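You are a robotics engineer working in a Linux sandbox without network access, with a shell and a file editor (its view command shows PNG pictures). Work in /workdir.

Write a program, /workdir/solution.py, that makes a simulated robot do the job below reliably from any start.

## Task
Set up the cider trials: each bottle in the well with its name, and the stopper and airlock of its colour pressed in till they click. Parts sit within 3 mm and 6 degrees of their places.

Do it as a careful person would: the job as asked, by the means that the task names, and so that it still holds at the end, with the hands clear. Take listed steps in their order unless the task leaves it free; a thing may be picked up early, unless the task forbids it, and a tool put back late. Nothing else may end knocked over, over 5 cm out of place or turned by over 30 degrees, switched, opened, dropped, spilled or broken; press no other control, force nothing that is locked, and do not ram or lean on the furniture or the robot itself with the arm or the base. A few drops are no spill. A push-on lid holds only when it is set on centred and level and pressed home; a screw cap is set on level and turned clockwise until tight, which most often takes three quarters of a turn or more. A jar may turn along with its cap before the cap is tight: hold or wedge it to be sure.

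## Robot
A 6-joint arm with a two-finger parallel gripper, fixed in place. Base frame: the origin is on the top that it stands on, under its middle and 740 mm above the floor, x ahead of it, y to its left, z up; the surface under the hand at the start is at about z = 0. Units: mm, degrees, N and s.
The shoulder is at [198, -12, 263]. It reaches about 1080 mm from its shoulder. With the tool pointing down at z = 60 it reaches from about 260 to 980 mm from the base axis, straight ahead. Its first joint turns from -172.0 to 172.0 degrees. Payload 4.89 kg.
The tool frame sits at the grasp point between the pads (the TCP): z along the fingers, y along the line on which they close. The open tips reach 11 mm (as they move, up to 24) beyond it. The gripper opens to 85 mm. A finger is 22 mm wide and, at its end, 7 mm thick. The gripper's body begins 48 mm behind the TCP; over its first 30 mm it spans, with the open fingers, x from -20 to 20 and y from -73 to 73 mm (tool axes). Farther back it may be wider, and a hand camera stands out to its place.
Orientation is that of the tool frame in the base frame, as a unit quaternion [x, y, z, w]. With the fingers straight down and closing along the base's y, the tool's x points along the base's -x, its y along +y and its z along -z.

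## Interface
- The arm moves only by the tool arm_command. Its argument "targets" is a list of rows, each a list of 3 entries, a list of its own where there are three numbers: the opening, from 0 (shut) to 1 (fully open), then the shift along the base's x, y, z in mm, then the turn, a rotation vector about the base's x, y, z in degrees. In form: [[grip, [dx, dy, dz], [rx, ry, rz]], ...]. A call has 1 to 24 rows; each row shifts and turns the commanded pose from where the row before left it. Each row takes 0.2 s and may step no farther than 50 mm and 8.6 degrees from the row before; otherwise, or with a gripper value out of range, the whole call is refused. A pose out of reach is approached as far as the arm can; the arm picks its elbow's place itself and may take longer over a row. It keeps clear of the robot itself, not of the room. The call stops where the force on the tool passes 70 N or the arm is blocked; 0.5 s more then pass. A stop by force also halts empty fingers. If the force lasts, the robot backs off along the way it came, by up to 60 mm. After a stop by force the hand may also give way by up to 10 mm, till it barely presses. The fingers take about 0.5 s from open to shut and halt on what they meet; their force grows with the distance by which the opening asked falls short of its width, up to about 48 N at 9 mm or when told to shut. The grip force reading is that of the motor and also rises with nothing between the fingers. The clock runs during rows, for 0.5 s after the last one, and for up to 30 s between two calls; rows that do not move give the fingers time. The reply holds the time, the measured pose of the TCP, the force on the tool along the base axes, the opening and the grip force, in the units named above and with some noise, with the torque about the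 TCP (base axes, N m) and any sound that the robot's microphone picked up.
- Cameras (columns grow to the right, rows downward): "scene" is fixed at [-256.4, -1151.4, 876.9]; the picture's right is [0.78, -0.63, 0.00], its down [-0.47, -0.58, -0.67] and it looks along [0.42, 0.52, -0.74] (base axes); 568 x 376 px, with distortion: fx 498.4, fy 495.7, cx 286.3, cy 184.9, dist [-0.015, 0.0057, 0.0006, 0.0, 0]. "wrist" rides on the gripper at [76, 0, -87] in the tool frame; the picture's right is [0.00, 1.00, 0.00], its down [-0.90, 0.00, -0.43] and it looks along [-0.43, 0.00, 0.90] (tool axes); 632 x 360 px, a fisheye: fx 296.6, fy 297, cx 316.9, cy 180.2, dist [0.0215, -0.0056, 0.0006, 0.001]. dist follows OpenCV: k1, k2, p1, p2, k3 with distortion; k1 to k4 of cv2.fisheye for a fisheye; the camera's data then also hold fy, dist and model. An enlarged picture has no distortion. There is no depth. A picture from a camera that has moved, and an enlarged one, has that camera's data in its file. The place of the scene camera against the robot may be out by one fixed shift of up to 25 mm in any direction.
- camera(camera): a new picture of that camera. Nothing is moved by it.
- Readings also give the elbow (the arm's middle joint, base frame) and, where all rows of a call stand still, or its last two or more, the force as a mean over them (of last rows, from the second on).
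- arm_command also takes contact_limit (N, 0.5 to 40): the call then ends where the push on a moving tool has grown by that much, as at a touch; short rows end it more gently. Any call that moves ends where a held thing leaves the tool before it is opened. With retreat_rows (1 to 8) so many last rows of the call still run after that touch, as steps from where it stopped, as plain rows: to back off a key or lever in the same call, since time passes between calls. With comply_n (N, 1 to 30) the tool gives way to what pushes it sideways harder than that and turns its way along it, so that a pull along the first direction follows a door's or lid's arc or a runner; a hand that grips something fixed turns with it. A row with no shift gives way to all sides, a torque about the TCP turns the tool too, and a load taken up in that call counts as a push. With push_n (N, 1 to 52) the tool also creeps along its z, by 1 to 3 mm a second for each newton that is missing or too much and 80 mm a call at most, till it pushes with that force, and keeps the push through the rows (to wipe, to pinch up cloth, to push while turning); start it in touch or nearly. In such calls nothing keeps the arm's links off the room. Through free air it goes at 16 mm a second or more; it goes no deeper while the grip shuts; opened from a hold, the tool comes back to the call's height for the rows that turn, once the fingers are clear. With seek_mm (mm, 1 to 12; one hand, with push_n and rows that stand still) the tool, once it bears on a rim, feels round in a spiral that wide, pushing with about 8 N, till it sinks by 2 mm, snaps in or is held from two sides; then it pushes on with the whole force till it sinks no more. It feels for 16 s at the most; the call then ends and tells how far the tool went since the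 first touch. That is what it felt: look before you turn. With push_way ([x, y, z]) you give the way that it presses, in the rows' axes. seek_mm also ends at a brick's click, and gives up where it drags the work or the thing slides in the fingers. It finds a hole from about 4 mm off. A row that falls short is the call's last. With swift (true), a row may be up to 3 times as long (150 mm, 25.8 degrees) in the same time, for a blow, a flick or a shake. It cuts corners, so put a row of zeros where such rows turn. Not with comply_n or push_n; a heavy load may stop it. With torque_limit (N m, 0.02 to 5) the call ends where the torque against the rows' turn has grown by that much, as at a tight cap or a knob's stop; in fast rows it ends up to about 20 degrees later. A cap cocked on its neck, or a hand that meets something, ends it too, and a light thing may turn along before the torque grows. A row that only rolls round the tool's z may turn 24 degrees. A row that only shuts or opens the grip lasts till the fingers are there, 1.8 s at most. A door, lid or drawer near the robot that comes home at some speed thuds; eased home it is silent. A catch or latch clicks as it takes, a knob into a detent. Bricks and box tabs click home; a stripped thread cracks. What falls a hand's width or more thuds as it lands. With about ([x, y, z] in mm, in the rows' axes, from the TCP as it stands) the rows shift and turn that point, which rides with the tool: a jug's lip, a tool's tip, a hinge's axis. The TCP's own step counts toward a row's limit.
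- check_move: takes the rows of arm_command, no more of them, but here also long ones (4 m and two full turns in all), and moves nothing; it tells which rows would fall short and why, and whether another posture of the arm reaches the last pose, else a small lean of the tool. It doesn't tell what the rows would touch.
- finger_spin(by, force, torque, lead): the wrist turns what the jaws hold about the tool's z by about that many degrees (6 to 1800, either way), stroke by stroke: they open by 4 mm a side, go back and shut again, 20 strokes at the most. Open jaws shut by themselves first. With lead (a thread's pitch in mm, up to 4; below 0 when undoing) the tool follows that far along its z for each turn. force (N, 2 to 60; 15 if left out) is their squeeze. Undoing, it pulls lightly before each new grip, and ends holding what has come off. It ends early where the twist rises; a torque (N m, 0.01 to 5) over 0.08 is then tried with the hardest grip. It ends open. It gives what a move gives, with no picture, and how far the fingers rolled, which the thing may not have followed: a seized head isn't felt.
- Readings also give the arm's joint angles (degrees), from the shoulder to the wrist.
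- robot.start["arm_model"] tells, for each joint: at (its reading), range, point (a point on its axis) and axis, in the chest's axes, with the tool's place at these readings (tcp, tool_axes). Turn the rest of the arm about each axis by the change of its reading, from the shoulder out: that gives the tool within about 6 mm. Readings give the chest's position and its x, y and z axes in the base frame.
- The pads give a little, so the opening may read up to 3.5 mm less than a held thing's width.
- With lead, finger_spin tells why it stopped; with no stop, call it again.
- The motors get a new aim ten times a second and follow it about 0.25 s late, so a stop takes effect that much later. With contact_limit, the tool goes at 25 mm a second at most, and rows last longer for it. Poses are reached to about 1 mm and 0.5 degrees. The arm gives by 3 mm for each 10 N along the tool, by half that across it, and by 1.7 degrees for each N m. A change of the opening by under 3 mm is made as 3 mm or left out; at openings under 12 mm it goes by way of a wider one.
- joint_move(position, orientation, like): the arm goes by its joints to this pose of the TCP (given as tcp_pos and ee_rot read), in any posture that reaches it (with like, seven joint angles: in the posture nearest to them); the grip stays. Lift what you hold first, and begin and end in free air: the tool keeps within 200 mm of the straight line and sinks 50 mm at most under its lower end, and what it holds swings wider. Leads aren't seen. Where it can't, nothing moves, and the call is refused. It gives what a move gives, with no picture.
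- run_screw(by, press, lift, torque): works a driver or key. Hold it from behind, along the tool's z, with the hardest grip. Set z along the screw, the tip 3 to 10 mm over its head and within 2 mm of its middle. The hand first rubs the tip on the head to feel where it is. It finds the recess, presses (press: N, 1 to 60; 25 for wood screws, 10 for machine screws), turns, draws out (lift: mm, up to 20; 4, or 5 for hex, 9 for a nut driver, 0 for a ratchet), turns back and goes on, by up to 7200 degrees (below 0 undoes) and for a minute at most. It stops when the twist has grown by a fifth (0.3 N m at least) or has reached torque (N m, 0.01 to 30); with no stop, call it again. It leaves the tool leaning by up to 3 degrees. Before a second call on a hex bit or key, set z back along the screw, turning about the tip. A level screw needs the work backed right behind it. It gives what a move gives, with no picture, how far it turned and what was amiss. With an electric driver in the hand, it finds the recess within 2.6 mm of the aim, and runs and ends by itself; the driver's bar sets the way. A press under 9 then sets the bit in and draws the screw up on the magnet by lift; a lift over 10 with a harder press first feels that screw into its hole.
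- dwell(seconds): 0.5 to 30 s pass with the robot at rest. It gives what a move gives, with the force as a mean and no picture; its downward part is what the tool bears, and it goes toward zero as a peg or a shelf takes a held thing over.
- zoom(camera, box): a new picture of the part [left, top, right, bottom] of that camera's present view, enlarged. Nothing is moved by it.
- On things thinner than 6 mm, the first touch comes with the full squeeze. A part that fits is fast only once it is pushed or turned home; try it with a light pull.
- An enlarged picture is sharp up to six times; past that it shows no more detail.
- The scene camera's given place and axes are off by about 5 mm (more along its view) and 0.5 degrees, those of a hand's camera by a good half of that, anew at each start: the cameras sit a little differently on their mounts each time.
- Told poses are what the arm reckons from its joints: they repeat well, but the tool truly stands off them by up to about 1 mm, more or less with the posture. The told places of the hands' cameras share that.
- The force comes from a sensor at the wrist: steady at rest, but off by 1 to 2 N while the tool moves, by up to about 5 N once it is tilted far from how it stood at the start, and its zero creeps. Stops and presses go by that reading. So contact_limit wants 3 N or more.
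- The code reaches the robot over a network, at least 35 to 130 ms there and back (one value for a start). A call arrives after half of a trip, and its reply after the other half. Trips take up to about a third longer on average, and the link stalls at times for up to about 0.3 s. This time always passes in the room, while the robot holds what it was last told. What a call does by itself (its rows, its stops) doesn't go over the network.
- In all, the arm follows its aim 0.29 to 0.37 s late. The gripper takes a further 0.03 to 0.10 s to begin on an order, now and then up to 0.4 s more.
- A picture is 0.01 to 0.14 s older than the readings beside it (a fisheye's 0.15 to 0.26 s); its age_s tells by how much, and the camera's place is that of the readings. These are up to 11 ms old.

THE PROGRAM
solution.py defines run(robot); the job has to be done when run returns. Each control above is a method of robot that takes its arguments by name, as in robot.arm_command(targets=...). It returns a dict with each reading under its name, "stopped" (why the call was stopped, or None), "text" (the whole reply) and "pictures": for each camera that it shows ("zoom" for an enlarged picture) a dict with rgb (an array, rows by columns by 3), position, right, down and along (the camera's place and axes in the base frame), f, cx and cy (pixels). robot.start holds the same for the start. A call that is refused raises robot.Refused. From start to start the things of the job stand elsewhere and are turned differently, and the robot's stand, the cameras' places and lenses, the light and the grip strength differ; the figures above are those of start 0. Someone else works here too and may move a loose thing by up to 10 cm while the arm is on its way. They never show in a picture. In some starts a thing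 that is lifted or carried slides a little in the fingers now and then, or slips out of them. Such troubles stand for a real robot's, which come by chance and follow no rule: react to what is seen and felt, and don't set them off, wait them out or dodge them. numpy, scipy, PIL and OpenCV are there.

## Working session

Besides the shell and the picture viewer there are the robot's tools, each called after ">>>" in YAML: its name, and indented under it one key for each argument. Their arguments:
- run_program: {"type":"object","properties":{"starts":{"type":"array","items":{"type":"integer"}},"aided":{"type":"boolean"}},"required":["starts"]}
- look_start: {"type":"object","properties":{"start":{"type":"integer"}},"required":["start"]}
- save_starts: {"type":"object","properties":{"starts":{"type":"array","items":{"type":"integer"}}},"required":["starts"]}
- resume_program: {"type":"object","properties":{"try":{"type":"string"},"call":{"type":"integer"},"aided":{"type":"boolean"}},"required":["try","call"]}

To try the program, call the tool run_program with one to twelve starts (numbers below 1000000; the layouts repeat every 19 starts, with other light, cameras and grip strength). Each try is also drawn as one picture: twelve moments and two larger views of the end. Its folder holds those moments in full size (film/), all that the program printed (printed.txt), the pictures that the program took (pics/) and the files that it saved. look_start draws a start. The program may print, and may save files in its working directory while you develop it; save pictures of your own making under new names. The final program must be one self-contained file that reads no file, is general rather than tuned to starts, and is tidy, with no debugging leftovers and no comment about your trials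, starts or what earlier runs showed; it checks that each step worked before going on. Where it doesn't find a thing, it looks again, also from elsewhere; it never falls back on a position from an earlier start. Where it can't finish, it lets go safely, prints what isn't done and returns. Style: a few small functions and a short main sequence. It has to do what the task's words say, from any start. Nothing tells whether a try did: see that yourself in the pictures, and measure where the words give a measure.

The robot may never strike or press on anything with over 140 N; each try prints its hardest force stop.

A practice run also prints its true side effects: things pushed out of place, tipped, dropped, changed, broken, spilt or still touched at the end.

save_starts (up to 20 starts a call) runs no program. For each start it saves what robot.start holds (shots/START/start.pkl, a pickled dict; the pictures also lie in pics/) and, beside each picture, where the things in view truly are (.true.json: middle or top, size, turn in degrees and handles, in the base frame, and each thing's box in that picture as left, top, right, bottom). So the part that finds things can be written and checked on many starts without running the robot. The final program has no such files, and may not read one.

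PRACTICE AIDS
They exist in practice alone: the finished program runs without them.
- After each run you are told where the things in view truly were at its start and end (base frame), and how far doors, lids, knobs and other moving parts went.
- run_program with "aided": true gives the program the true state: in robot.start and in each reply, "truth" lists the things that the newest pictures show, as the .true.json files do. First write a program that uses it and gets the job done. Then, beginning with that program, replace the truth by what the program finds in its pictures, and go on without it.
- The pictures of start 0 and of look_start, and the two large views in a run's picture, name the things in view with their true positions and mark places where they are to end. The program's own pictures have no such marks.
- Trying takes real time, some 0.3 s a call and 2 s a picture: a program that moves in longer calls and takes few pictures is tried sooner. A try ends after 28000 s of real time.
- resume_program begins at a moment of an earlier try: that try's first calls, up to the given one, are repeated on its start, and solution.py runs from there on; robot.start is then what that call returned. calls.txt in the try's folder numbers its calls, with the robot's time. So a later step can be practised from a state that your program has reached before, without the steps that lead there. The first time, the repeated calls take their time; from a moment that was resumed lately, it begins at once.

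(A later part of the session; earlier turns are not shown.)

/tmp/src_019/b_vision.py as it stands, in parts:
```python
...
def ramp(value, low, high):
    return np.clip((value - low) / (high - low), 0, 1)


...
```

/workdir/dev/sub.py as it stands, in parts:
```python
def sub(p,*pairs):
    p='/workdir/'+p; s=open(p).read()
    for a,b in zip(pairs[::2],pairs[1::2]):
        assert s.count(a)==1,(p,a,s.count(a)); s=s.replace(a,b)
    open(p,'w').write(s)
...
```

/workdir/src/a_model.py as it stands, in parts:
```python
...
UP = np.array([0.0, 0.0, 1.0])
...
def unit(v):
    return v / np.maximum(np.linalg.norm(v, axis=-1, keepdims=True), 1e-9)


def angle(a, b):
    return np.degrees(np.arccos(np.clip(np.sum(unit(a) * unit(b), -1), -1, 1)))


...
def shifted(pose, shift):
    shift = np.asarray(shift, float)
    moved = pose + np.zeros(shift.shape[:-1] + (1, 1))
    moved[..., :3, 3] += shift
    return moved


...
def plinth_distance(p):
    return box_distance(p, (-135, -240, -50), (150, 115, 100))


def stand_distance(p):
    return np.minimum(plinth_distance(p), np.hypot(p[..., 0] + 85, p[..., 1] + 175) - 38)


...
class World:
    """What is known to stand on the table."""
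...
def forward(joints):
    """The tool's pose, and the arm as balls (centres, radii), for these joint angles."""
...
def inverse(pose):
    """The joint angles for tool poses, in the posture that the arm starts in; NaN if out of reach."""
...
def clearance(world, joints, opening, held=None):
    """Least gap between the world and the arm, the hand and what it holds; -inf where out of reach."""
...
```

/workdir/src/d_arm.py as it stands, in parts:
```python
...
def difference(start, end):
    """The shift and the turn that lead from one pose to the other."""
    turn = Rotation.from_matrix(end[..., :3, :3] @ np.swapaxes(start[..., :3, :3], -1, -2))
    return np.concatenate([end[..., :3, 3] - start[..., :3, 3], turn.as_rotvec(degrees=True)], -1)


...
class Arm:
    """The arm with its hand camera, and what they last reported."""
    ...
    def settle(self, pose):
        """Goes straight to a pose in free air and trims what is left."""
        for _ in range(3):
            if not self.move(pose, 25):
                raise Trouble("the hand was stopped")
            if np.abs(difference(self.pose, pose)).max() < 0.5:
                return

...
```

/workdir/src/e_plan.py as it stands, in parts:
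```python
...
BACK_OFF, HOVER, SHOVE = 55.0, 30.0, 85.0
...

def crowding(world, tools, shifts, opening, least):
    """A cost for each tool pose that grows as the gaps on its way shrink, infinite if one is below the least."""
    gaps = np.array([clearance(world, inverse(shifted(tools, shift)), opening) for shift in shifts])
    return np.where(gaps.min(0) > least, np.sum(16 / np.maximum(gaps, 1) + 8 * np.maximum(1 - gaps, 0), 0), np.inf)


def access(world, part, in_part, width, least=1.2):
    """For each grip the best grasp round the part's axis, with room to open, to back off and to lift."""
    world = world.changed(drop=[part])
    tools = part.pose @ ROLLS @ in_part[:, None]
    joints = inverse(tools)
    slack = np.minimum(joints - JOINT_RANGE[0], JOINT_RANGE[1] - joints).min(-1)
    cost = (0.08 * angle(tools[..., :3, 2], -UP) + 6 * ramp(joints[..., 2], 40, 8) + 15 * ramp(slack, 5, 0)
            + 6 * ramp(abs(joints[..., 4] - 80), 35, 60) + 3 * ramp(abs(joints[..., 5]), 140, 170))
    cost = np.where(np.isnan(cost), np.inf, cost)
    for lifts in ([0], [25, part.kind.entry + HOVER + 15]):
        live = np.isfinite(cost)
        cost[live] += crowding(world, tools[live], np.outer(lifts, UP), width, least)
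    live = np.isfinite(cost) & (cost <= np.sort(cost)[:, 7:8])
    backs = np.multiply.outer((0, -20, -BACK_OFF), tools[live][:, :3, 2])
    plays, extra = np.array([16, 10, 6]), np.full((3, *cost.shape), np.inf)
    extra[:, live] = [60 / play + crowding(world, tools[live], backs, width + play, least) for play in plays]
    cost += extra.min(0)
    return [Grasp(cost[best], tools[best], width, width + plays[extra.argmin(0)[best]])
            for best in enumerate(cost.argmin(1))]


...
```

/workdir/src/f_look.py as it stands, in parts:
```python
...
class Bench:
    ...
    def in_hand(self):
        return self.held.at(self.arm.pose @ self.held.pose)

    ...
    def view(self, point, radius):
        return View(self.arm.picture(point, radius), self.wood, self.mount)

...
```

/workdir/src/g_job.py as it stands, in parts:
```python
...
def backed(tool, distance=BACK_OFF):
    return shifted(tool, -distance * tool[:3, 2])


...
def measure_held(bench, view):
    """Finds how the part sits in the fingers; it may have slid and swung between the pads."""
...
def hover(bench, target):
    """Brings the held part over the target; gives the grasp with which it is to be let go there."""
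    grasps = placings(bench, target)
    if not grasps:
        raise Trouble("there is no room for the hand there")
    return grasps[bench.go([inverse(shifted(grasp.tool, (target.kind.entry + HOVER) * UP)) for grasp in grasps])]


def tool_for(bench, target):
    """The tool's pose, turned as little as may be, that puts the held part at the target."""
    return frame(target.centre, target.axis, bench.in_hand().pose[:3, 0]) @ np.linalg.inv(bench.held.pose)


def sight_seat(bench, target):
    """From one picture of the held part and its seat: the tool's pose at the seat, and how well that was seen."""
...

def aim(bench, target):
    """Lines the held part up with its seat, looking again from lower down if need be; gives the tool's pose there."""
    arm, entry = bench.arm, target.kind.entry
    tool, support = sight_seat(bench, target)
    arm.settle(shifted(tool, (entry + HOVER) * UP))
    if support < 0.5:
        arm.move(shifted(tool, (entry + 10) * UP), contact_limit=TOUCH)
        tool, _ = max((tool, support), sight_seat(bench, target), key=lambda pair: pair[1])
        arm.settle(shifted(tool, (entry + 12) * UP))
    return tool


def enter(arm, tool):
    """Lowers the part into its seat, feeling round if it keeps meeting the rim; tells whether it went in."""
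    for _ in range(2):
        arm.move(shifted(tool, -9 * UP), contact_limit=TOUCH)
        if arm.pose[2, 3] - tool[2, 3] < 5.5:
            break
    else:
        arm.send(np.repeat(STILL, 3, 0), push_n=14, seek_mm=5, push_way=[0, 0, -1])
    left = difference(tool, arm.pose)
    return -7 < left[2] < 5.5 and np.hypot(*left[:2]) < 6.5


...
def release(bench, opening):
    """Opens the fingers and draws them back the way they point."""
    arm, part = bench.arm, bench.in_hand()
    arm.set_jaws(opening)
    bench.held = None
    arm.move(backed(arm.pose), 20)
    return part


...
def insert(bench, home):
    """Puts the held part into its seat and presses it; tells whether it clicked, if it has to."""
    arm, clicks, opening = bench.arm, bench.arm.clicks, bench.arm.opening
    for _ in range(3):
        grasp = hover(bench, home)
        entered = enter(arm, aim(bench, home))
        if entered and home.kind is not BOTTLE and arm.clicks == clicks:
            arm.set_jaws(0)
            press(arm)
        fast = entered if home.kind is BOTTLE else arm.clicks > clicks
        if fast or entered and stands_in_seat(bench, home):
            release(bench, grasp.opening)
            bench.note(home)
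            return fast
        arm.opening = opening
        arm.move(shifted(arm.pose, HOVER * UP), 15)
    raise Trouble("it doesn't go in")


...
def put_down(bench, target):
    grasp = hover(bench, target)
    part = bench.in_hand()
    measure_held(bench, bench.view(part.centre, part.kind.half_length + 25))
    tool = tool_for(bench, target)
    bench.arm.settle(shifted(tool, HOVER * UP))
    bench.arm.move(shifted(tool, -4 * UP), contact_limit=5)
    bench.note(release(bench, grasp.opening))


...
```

View /workdir/runs/035_start59/film/11_512s.png

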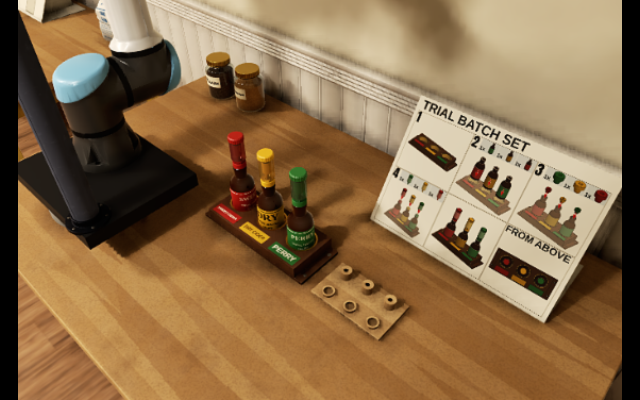

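```bash
cd /workdir; cat runs/009_start1/printed.txt | cut -c1-260 | head -12; cat runs/009_start1/solution.py | tail -40; grep -B4 -A6 "out of reach" runs/028_start21/trace.txt runs/028_start26/trace.txt | cut -c1-220
```

```text
-20 -109 would fall short: row 4 (row 4: the arm would meet the robot's body; short by 14.0 mm and 0.0 degrees; no clear posture reaches the last pose from her
-5 -118 would fall short: row 4 (row 4: the arm would meet the robot's body; short by 27.0 mm and 0.0 degrees; no clear posture reaches the last pose from her
10 -115 would fall short: row 4 (row 4: the arm would meet the robot's body; short by 7.0 mm and 0.0 degrees; no clear posture reaches the last pose from here
20 -109 would fall short: row 4 (row 4: the arm would meet the robot's body; short by 6.0 mm and 0.0 degrees; no clear posture reaches the last pose from here
30 -112 would fall short: row 4 (row 4: the arm would meet the robot's body; short by 5.0 mm and 0.0 degrees; no clear posture reaches the last pose from here
40 -118 would fall short: row 4 (row 4: the arm would meet the robot's body; short by 36.0 mm and 0.0 degrees; no clear posture reaches the last pose from her
50 -130 would fall short: row 4 (row 4: the arm would meet the robot's body; short by 47.0 mm and 0.0 degrees; no clear posture reaches the last pose from her
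60 free every row is in reach
70 free every row is in reach
[-70.   0. 150. -40.  90.   0.] [233.57 -85.2  604.3 ] would fall short: row 7, 8, 9, 10, 11 (row 7: the arm would meet the robot's body; short by 22.0 mm and 6.0 degrees; no clear post
[-70.   0. 150.   0.  90.   0.] [181.85  56.89 508.12] would fall short: row 7, 8, 9, 10, 11 (row 7: the arm would meet the robot's body; short by 16.0 mm and 4.0 degrees; no clear post
[-70.   0. 150.  60.  90.   0.] [170.09  89.2  248.39] would fall short: row 9, 10, 11 (row 9: the arm would meet the robot's body; short by 36.0 mm and 7.0 degrees; no clear posture re
        s.send(s.rows([s.fk(s.q+(q-s.q)*i/n)[0] for i in range(1,n)]+[T]))
        s.line(T); return True
    def jaw(s,w):
        s.grip=float(np.clip(w/85,0,1)); return s.send([[s.grip,[0,0,0],[0,0,0]]]*2)
    def st(s,tag=''):
        r=s.r; print(tag,r.get('tcp_pos'),'F',r.get('contact_force'),'w',r.get('gripper_width'),r.get('grasp_force'),r.get('heard',''))
    def shot(s,name,box=None,cam='wrist'):
        r=s.take(s.robot.zoom(camera=cam,box=[int(b) for b in box]) if box is not None else s.robot.camera(camera=cam))
        p=dict(list(r['pictures'].values())[0]); p['T']=s.T; p['truth']=r.get('truth')
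        pickle.dump(p,open(f'{name}.pkl','wb')); cv2.imwrite(f'{name}.png',p['rgb'][:,:,::-1]); return p
    def zoom_at(s,name,P,rad,cam='wrist'):
        s.cams=getattr(s,'cams',{}); c=dict(s.cams.get(cam) or s.cams.setdefault(cam,s.shot('x',cam=cam)))
        if cam=='wrist':
            c['position']=s.T[:3,:3]@CAM+s.T[:3,3]
            for k,v in zip(('right','down','along'),CAMR.T): c[k]=s.T[:3,:3]@v
        v=np.array([c['right'],c['down'],c['along']])@(P-c['position']); r=np.hypot(v[0],v[1])
        u=np.array([c['cx'],c['cy']])+c['f']*v[:2]*(np.arctan2(r,v[2])/r if cam=='wrist' else 1/v[2]); h=rad*c['f']/np.linalg.norm(v)
        H,W=c['rgb'].shape[:2]; return s.shot(name,np.clip([u[0]-h,u[1]-h,u[0]+h,u[1]+h],0,[W,H,W,H]),cam)
CAM=np.array([76,0,-87.]); CAMR=np.array([[0,1,0],[-.903,0,-.43],[-.43,0,.903]]).T
def view(P,dist,yaw,tilt,off=12):
    """tool pose: sight line to P leans tilt deg from the vertical; P seen off deg above picture centre"""
    R=down(yaw); R=turn(R[:,1],25.5-off-tilt)@R
    sight=R@(CAMR@np.array([0,-np.sin(np.radians(off)),np.cos(np.radians(off))]))
    return pose(R,np.asarray(P)-dist*sight-R@CAM)
def run(robot):
    a=Arm(robot)
    for q2 in (-20,-5,10,20,30,40,50,60,70):
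        out=[]
        for q1 in range(-100,-150,-3):
            q=np.array([q1,q2,100-q2,100,90,q1]); q0=q.copy(); q0[[0,5]]=-85
            Ts=[a.fk(q0+(q-q0)*t)[0] for t in (0,.33,.66,1)]
            rows=a.rows(Ts,step=5000,rot=400)
            r=robot.check_move(targets=rows)
            if 'would fall short' in r: print(q2,q1,r['text'][:150]); break
        else: print(q2,'free',r['text'])
    for q3 in (150,157,162):
      for q4 in (-40,0,60,160,200,240):
        q=np.array([-70,0 if q4<170 else 40,q3,q4,90,0.]); 
        Ts=[a.fk(a.q+(q-a.q)*t)[0] for t in np.linspace(0,1,12)[1:]]
        print(q,Ts[-1][:3,3],robot.check_move(targets=a.rows(Ts,step=5000,rot=400))['text'][:130])
runs/028_start21/trace.txt-[367 914s] find_part yellow stopper 0.77 err[0.2 1.1 0. ] tilt0/0 
runs/028_start21/trace.txt-[367 914s] find_part green stopper 0.78 err[0.3 0.7 0. ] tilt0/0 
runs/028_start21/trace.txt-[367 914s] survey  (17.9s)
runs/028_start21/trace.txt-[372 942s] find_part green bottle 0.25 err[ 2.1 16.1  4.9] tilt0/180 
runs/028_start21/trace.txt:[373 948s]     cmd {} [172.6, 61.5, 303.3] F [-0.8, 0.8, 1.4] w 72.0 0.0   out of reach, approached as far as the arm can: row 7 (row 7: the arm would meet the robot's body; short by 21.0 mm an
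runs/028_start21/trace.txt-[381 957s] find_part green bottle 0.38 err[ 0.3  0.4 46.5] tilt0/180 
runs/028_start21/trace.txt-[381 957s] find_part red airlock 0.77 err[-0.5 -0.4  0. ] tilt88/89 
runs/028_start21/trace.txt-[381 957s] find_part yellow airlock 0.32 err[1208.8  120.5  777.8] tilt157/89 
runs/028_start21/trace.txt-[381 957s] find_part green airlock 0.75 err[-0.  -0.4  0.1] tilt88/89 
runs/028_start21/trace.txt-[381 957s] find_part red stopper 0.84 err[-0.2  1.1  0. ] tilt0/0 
runs/028_start21/trace.txt-[381 957s] find_part yellow stopper 0.75 err[-1.  -0.5  0. ] tilt0/0 
--
runs/028_start26/trace.txt-[290 563s] MISHAP dropped green airlock 17 35 [  91.  -648.8  214. ]
runs/028_start26/trace.txt-[290 563s] hover TROUBLE the arm was stopped on its way
runs/028_start26/trace.txt-[290 563s] insert TROUBLE the arm was stopped on its way
runs/028_start26/trace.txt-[290 563s] install TROUBLE the arm was stopped on its way
runs/028_start26/trace.txt:[291 568s]     cmd {} [153.9, -385.1, 650.1] F [-0.1, 0.2, 0.5] w 44.4 0.0   out of reach, approached as far as the arm can: row 19 (row 19: the arm would meet the robot's body; short by 36.0 m
runs/028_start26/trace.txt-[299 578s] find_part red airlock 0.68 err[-2.8 -1.8  5.3] tilt86/89 
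runs/028_start26/trace.txt-[299 578s] find_part yellow airlock 0.71 err[ 0.6 -1.4  0.5] tilt89/89 
runs/028_start26/trace.txt-[299 578s] find_part green airlock 0.64 err[-2.  -4.3  0.7] tilt90/89 
runs/028_start26/trace.txt-[299 578s] survey  (8.4s)
runs/028_start26/trace.txt-[299 578s] recover  (8.4s)
runs/028_start26/trace.txt-[304 590s] find_part yellow airlock 0.88 err[ 0.9 -1.   0.5] tilt89/89 
```

```bash
cd /workdir; cat > dev/probe_pole.py <<'EOF'

def run(robot):
    arm = Arm(robot)
    W = World({}, {}, {})
    def rows(qs):
        poses = [arm.pose] + list(forward(np.array(qs))[0])
        return [[1.0, d[:3].tolist(), d[3:].tolist()] for d in (difference(a, b) for a, b in zip(poses, poses[1:]))]
    import re
    for lift, bend in ((-25,90),(-15,90),(-5,90),(-15,75),(-5,75),(5,75),(-15,62),(-5,62),(5,62),(15,62),(-5,50),(5,50),(15,50),(25,50),(5,35),(15,35),(25,35),(-5,105),(10,90)):
        pans = np.arange(-80, -140, -3.0)
        qs = [[p, lift, bend, lift + bend, 90, -90] for p in pans]
        mid = [arm.joints + (np.array(qs[0]) - arm.joints) * t for t in (0.33, 0.66)]
        r = robot.check_move(targets=rows(mid + qs))
        m = re.search(r"\(row (\d+): ([^;]*);", r["text"])
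        gaps = clearance(W, np.array(qs, float), 85)
        model = pans[np.argmax(gaps < 0)] if (gaps < 0).any() else None
        if m:
            k = int(m.group(1)) - 3
            _, c, _ = forward(np.array(qs[max(k,0)], float))
            print(lift, bend, "first short", pans[k] if k >= 0 else k, m.group(2), "| model zero at", model, "gap there", gaps[max(k,0)].round(), "wrist", c[9].round())
        else:
            print(lift, bend, "free | model", model)
EOF
cat src/a_model.py src/b_vision.py src/c_fit.py src/d_arm.py dev/probe_pole.py > solution.py
```

```text
(no output)
```

>>> run_program:
  starts: [59]

```text
start 59: the program ran to its end; ended at 2 s after 20 calls; force stops 0; side effects: none; picture: runs/036_start59/film.png
truly, at the start (base frame, mm): sweet cider bottle middle [342.0, -202.0, 68.0], turned -107.0 degrees; dry cider bottle middle [347.0, -393.0, 68.0], turned 9.0 degrees; perry bottle middle [107.0, -399.0, 68.0], turned -124.0 degrees; red stopper middle [368.0, -471.0, 13.0], turned -19.0 degrees; red airlock middle [81.0, -557.0, 16.0], turned -126.0 degrees; yellow stopper middle [111.0, -473.0, 13.0], turned -33.0 degrees; yellow airlock middle [205.0, -494.0, 50.0], turned 160.0 degrees; green stopper middle [46.0, -703.0, 13.0], turned -42.0 degrees; green airlock middle [295.0, -682.0, 16.0], turned -147.0 degrees; airlock board middle [185.0, -665.0, 13.0], turned -90.0 degrees; leaflet middle [472.0, -752.0, 133.0], turned -91.0 degrees
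truly, at the end (base frame, mm): sweet cider bottle middle [342.0, -202.0, 68.0], turned -107.0 degrees; dry cider bottle middle [347.0, -393.0, 68.0], turned 9.0 degrees; perry bottle middle [107.0, -399.0, 68.0], turned -124.0 degrees; red stopper middle [368.0, -471.0, 13.0], turned -19.0 degrees; red airlock middle [81.0, -557.0, 16.0], turned -126.0 degrees; yellow stopper middle [111.0, -473.0, 13.0], turned -33.0 degrees; yellow airlock middle [205.0, -494.0, 50.0], turned 160.0 degrees; green stopper middle [46.0, -703.0, 13.0], turned -42.0 degrees; green airlock middle [295.0, -682.0, 16.0], turned -147.0 degrees; airlock board middle [185.0, -665.0, 13.0], turned -90.0 degrees; leaflet middle [472.0, -752.0, 133.0], turned -91.0 degrees
-25 90 first short -98.0 the arm would meet the robot's body | model zero at -101.0 gap there 9.0 wrist [  36. -174.  814.]
-15 90 first short -107.0 the arm would meet the robot's body | model zero at -107.0 gap there -7.0 wrist [ -19. -257.  775.]
-5 90 first short -116.0 the arm would meet the robot's body | model zero at -110.0 gap there -23.0 wrist [ -95. -318.  721.]
-15 75 first short -89.0 the arm would meet the robot's body | model zero at -104.0 gap there 47.0 wrist [  64. -229.  870.]
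-5 75 first short -110.0 the arm would meet the robot's body | model zero at -110.0 gap there -2.0 wrist [ -53. -311.  820.]
5 75 first short -116.0 the arm would meet the robot's body | model zero at -110.0 gap there -25.0 wrist [-125. -380.  754.]
-15 62 first short -98.0 the arm would meet the robot's body | model zero at -101.0 gap there 8.0 wrist [  35. -175.  941.]
-5 62 first short -92.0 the arm would meet the robot's body | model zero at -110.0 gap there 60.0 wrist [  50. -292.  900.]
5 62 first short -116.0 the arm would meet the robot's body | model zero at -110.0 gap there -25.0 wrist [-114. -358.  840.]
15 62 first short -113.0 the arm would meet the robot's body | model zero at -110.0 gap there -14.0 wrist [-132. -453.  762.]
-5 50 first short -95.0 the arm would meet the robot's body | model zero at -104.0 gap there 28.0 wrist [  39. -239.  964.]
5 50 first short -107.0 the arm would meet the robot's body | model zero at -110.0 gap there 9.0 wrist [ -45. -342.  911.]
15 50 first short -113.0 the arm would meet the robot's body | model zero at -110.0 gap there -14.0 wrist [-122. -428.  839.]
25 50 first short -113.0 the arm would meet the robot's body | model zero at -107.0 gap there -27.0 wrist [-158. -514.  750.]
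5 35 first short -101.0 the arm would meet the robot's body | model zero at -110.0 gap there 29.0 wrist [   5. -284.  987.]
15 35 first short -113.0 the arm would meet the robot's body | model zero at -110.0 gap there -13.0 wrist [-100. -378.  925.]
25 35 first short -110.0 the arm would meet the robot's body | model zero at -107.0 gap there -18.0 wrist [-118. -488.  844.]
-5 105 first short -116.0 the arm would meet the robot's body | model zero at -110.0 gap there -24.0 wrist [ -93. -314.  618.]
10 90 first short -116.0 the arm would meet the robot's body | model zero at -110.0 gap there -25.0 wrist [-142. -413.  613.]
```

```bash
cd /workdir; grep -B22 -A6 "leant" runs/035_start50/trace.txt | cut -c1-260; grep -c leant runs/029*/trace.txt runs/035*/trace.txt | grep -v ":0"
```

```text
[221 404s] enter True left[-1.  -0.5  2.4] F[-1.8  0.3  1.4] 
[227 410s]     cmd {} [137.8, -557.5, 175.1] F [-4.4, 1.4, 29.0] w 31.7 36.4 snap  
[230 414s] insert True 
[231 414s] sight_part yellow airlock moved[1.1 0.5 1.3] sup0.76 at[ 156.5 -549.6  179.5] tilt0 
[231 414s] install yellow airlock done=True
 (4.6s)
[236 422s] find_part red airlock 0.88 at[ 310.2 -577.    16.7] tilt90 
[236 422s] best_transfer red airlock c41 w31+16 phi-110 tilt22 
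[239 430s] sight_part red airlock moved[ 1.2  0.4 -0.5] sup0.91 at[ 311.5 -576.5   16.2] tilt89 
[241 435s]     cmd {'contact_limit': 8.0} [310.9, -574.0, 35.1] F [-0.5, 0.9, 0.7] w 47.6 0.0   
[243 438s] pick w31.7 g32.8 F[-0.5  1.3 -0.1] 
[244 450s] hover c21 (7.2s)
[245 450s]   held [-1.1  0.9  1.6 -0.1 -5.9  0.2] sup0.90 w31.7 g32.8  at[ 157.8 -460.3  225.7] tilt6
[245 450s] measure_seat [0. 0. 0.] sup0.00 
[249 458s]     cmd {'contact_limit': 8.0} [136.7, -468.6, 203.5] F [-1.1, 0.7, -0.9] w 31.7 32.4   
[250 458s]   held [-0.3 -0.   0.5  0.  -1.5  0. ] sup0.89 w31.7 g32.4  at[ 156.2 -459.7  206. ] tilt2
[250 458s] measure_seat [0. 0. 0.] sup0.00 
[254 463s]     cmd {'contact_limit': 8.0} [136.3, -468.6, 192.2] F [-1.4, 0.3, 0.4] w 31.7 32.8  stopped in row 1: TOUCH 
[255 464s]     cmd {'contact_limit': 8.0} [136.2, -468.8, 191.7] F [-1.6, 0.0, -1.3] w 31.7 32.5  stopped in row 1: TOUCH 
[256 482s]     cmd {'push_n': 14, 'seek_mm': 5, 'push_way': [0, 0, -1]} [135.2, -463.5, 178.9] F [-1.2, -2.2, 8.1] w 31.7 32.3   the tool went since the first touch: [-0.9, 5.2, 1.0]
[256 482s] enter True left[-1.2  5.3  3. ] F[-1.5  0.3  6.4] 
[263 489s]     cmd {} [135.8, -462.8, 175.8] F [-1.5, -5.3, 36.9] w 31.7 32.8 snap  
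[266 493s]     cmd {} [99.7, -482.1, 156.5] F [-1.5, 0.6, -0.5] w 47.6 0.0  stopped in row 4: the arm was blocked the wrist leant on something, up to 45 N
[266 493s] insert True (8.7s)
[267 493s] sight_part red airlock moved[-0.5 -0.7  0.7] sup0.82 at[ 154.8 -460.8  179.2] tilt0 
[267 493s] install red airlock done=True
 (12.2s)
[268 499s]     cmd {} [167.4, -538.8, 467.6] F [-0.1, 0.5, -0.9] w 47.6 0.1   the wrist leant on something, up to 11 N
[270 501s] sight_part red airlock moved[-0.5 -0.1 -0.2] sup0.51 at[ 154.8 -460.2  178.3] tilt0 
[271 501s] sight_part yellow airlock moved[0.4 0.5 0.1] sup0.71 at[ 155.7 -549.6  178.3] tilt0 
[272 501s] sight_part green airlock moved[-0.5  0.9 -0.1] sup0.50 at[ 154.9 -639.2  177.8] tilt0 
[272 501s] check_rack 9 
runs/035_start50/trace.txt:2
```

```bash
cd /workdir; export PYTHONPATH=dev:$PYTHONPATH OPENBLAS_NUM_THREADS=1; cp -r src dev/src_035; python3 - <<'EOF'
from sub import sub
sub('src/a_model.py',
'''    return np.minimum(plinth_distance(p), np.hypot(p[..., 0] + 85, p[..., 1] + 175) - 38)
''',
'''    """The robot's own stand: its plinth, and the pole with its head."""
    pole = np.hypot(p[..., 0] + 85, p[..., 1] + 175) - 38
    head = np.linalg.norm(p - (-45, -215, 890), axis=-1) - 62
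    return np.minimum.reduce([plinth_distance(p), pole, head])
''')
sub('src/e_plan.py',
'''def crowding(world''',
'''def way_back(tool):
    """The way in which the open fingers leave a part: against the way they point, but never downward."""
    return unit(np.maximum(-tool[..., :3, 2], (-1, -1, 0)))


def crowding(world''',
'''    cost = (0.08 * angle(tools[..., :3, 2], -UP) + 6 * ramp(joints[..., 2], 40, 8) + 15 * ramp(slack, 5, 0)
''',
'''    tilt = angle(tools[..., :3, 2], -UP)
    cost = (0.08 * tilt + 20 * ramp(tilt, 95, 115) + 6 * ramp(joints[..., 2], 40, 8) + 15 * ramp(slack, 5, 0)
''',
'''    backs = np.multiply.outer((0, -20, -BACK_OFF), tools[live][:, :3, 2])
''',
'''    backs = np.multiply.outer((0, 20, BACK_OFF), way_back(tools[live]))
''')
sub('src/g_job.py',
'''    return shifted(tool, -distance * tool[:3, 2])
''',
'''    return shifted(tool, distance * way_back(tool))
''',
'''def aim(bench, target):
    """Lines the held part up with its seat, looking again from lower down if need be; gives the tool's pose there."""
    arm, entry = bench.arm, target.kind.entry
    tool, support = sight_seat(bench, target)
    arm.settle(shifted(tool, (entry + HOVER) * UP))
''',
'''def has_room(bench, tool):
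    """Whether the hand still fits at this pose, which has changed if the part slid in the fingers."""
    return clearance(bench.world, inverse(tool[None]), bench.held_width)[0] > -5


def aim(bench, target):
    """Lines the held part up with its seat; gives the grasp with which it goes in, as seen from there."""
    arm, entry = bench.arm, target.kind.entry
    for _ in range(2):
        grasp = hover(bench, target)
        tool, support = sight_seat(bench, target)
        if has_room(bench, tool):
            break
    arm.settle(shifted(tool, (entry + HOVER) * UP))
''',
'''        arm.settle(shifted(tool, (entry + 12) * UP))
    return tool
''',
'''        arm.settle(shifted(tool, (entry + 12) * UP))
    return replace(grasp, tool=tool)
''',
'''        grasp = hover(bench, home)
        entered = enter(arm, aim(bench, home))
''',
'''        grasp = aim(bench, home)
        entered = enter(arm, grasp.tool)
''',
'''    """Opens the fingers and draws them back the way they point."""
''',
'''    """Opens the fingers and draws them back."""
''',
'''    grasp = hover(bench, target)
    part = bench.in_hand()
    measure_held(bench, bench.view(part.centre, part.kind.half_length + 25))
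    tool = tool_for(bench, target)
''',
'''    for _ in range(2):
        grasp = hover(bench, target)
        measure_held(bench, bench.view(bench.in_hand().centre, target.kind.half_length + 25))
        tool = tool_for(bench, target)
        if has_room(bench, tool):
            break
''')
EOF
sed -n '/^def ramp/,/^$/p' src/b_vision.py; cat dev/t_mc.py | head -70
```

```text
def ramp(value, low, high):
    return np.clip((value - low) / (high - low), 0, 1)

# Monte Carlo: a part is moved / dropped somewhere at its stage; can the planner finish it?
from t_plan import *
def lay(W,p,rng,mode):
    for _ in range(300):
        d=rng.uniform(30,100)*heading(rng.uniform(0,360))
        if mode=='move': q=p.at(shifted(p.pose,d)); 
        else:
            tilt={'bottle':90,'stopper':rng.choice([65,65,90,180]),'airlock':89}[p.kind.name]
            ax=np.sin(np.radians(tilt))*heading(rng.uniform(0,360))+np.cos(np.radians(tilt))*UP
            t=rng.uniform(0,1); q=p.at(frame(p.centre*t+(1-t)*W.home(*p.key).centre+d*.7,ax))
        q=q.at(shifted(q.pose,-lowest_point(q.kind,q.centre[None],q.axis[None])[0]*UP))
        if replace(W.changed(drop=[p]),floor=-99).distance(q.surface()).min()>2: return q
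def aside(W,p,most=180):
    return best_transfer(W,p,[t for t in spare_places(W,p) if angle(t.axis,UP)<most])
def solve(W,key):
    log=[]
    for _ in range(8):
        p=W.parts[key]
        if key[0] is STOPPER and angle(p.axis,UP)>45:
            c,g,t=aside(W,p,1)
            if g: W=W.changed(add=[t]); log.append(f'up{c:.0f}'); continue
        c,g,t=best_transfer(W,p,[W.home(*key)])
        if g: return True,log+[f'home{c:.0f}']
        c,g,t=aside(W,p)
        if g: W=W.changed(add=[t]); log.append(f'aside{c:.0f}'); continue
        try: tool,way=best_shove(W,p)
        except Trouble: return False,log
        W=W.changed(add=[p.at(shifted(p.pose,.85*way))]); log.append(f"shove{(W.fixtures['rack'][:3,:3].T@way).round()} tilt{angle(tool[:3,2],-UP):.0f}")
    return False,log
def one(a):
    s,seed=a; rng=np.random.default_rng(seed*100+s); W=load(s); keys=[(k,c) for k in KINDS for c in sorted(COLOURS,key=lambda c:-np.linalg.norm(W.home(k,c).centre))]
    for key in keys:
        if rng.random()<float(sys.argv[2]):
            q=lay(W,W.parts[key],rng,sys.argv[1]) if sys.argv[1]!='none' else W.parts[key]
            if q is not None:
                V=W.changed(add=[q]); t=time.time(); ok,log=solve(V,key); t=time.time()-t
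                loc=apply(np.linalg.inv(W.fixtures['rack']),q.centre[None])[0]
                if not ok: pickle.dump((V.fixtures,[(p.kind.name,p.colour,p.pose) for p in V.parts.values()],V.wells,str(q)),open(f'/tmp/mc_{sys.argv[1]}_{s}_{seed}_{keys.index(key)}.pkl','wb'))
                print('ok  ' if ok else 'FAIL',s,seed,keys.index(key),q,f't{angle(q.axis,UP):.0f}',loc.round(),log,f'{t:.0f}s',flush=True)
        W=W.changed(add=[W.home(*key)])
if __name__=='__main__':
    from multiprocessing import Pool
    Pool(2).map(one,[(s,seed) for seed in range(int(sys.argv[3])) for s in S],1)
```

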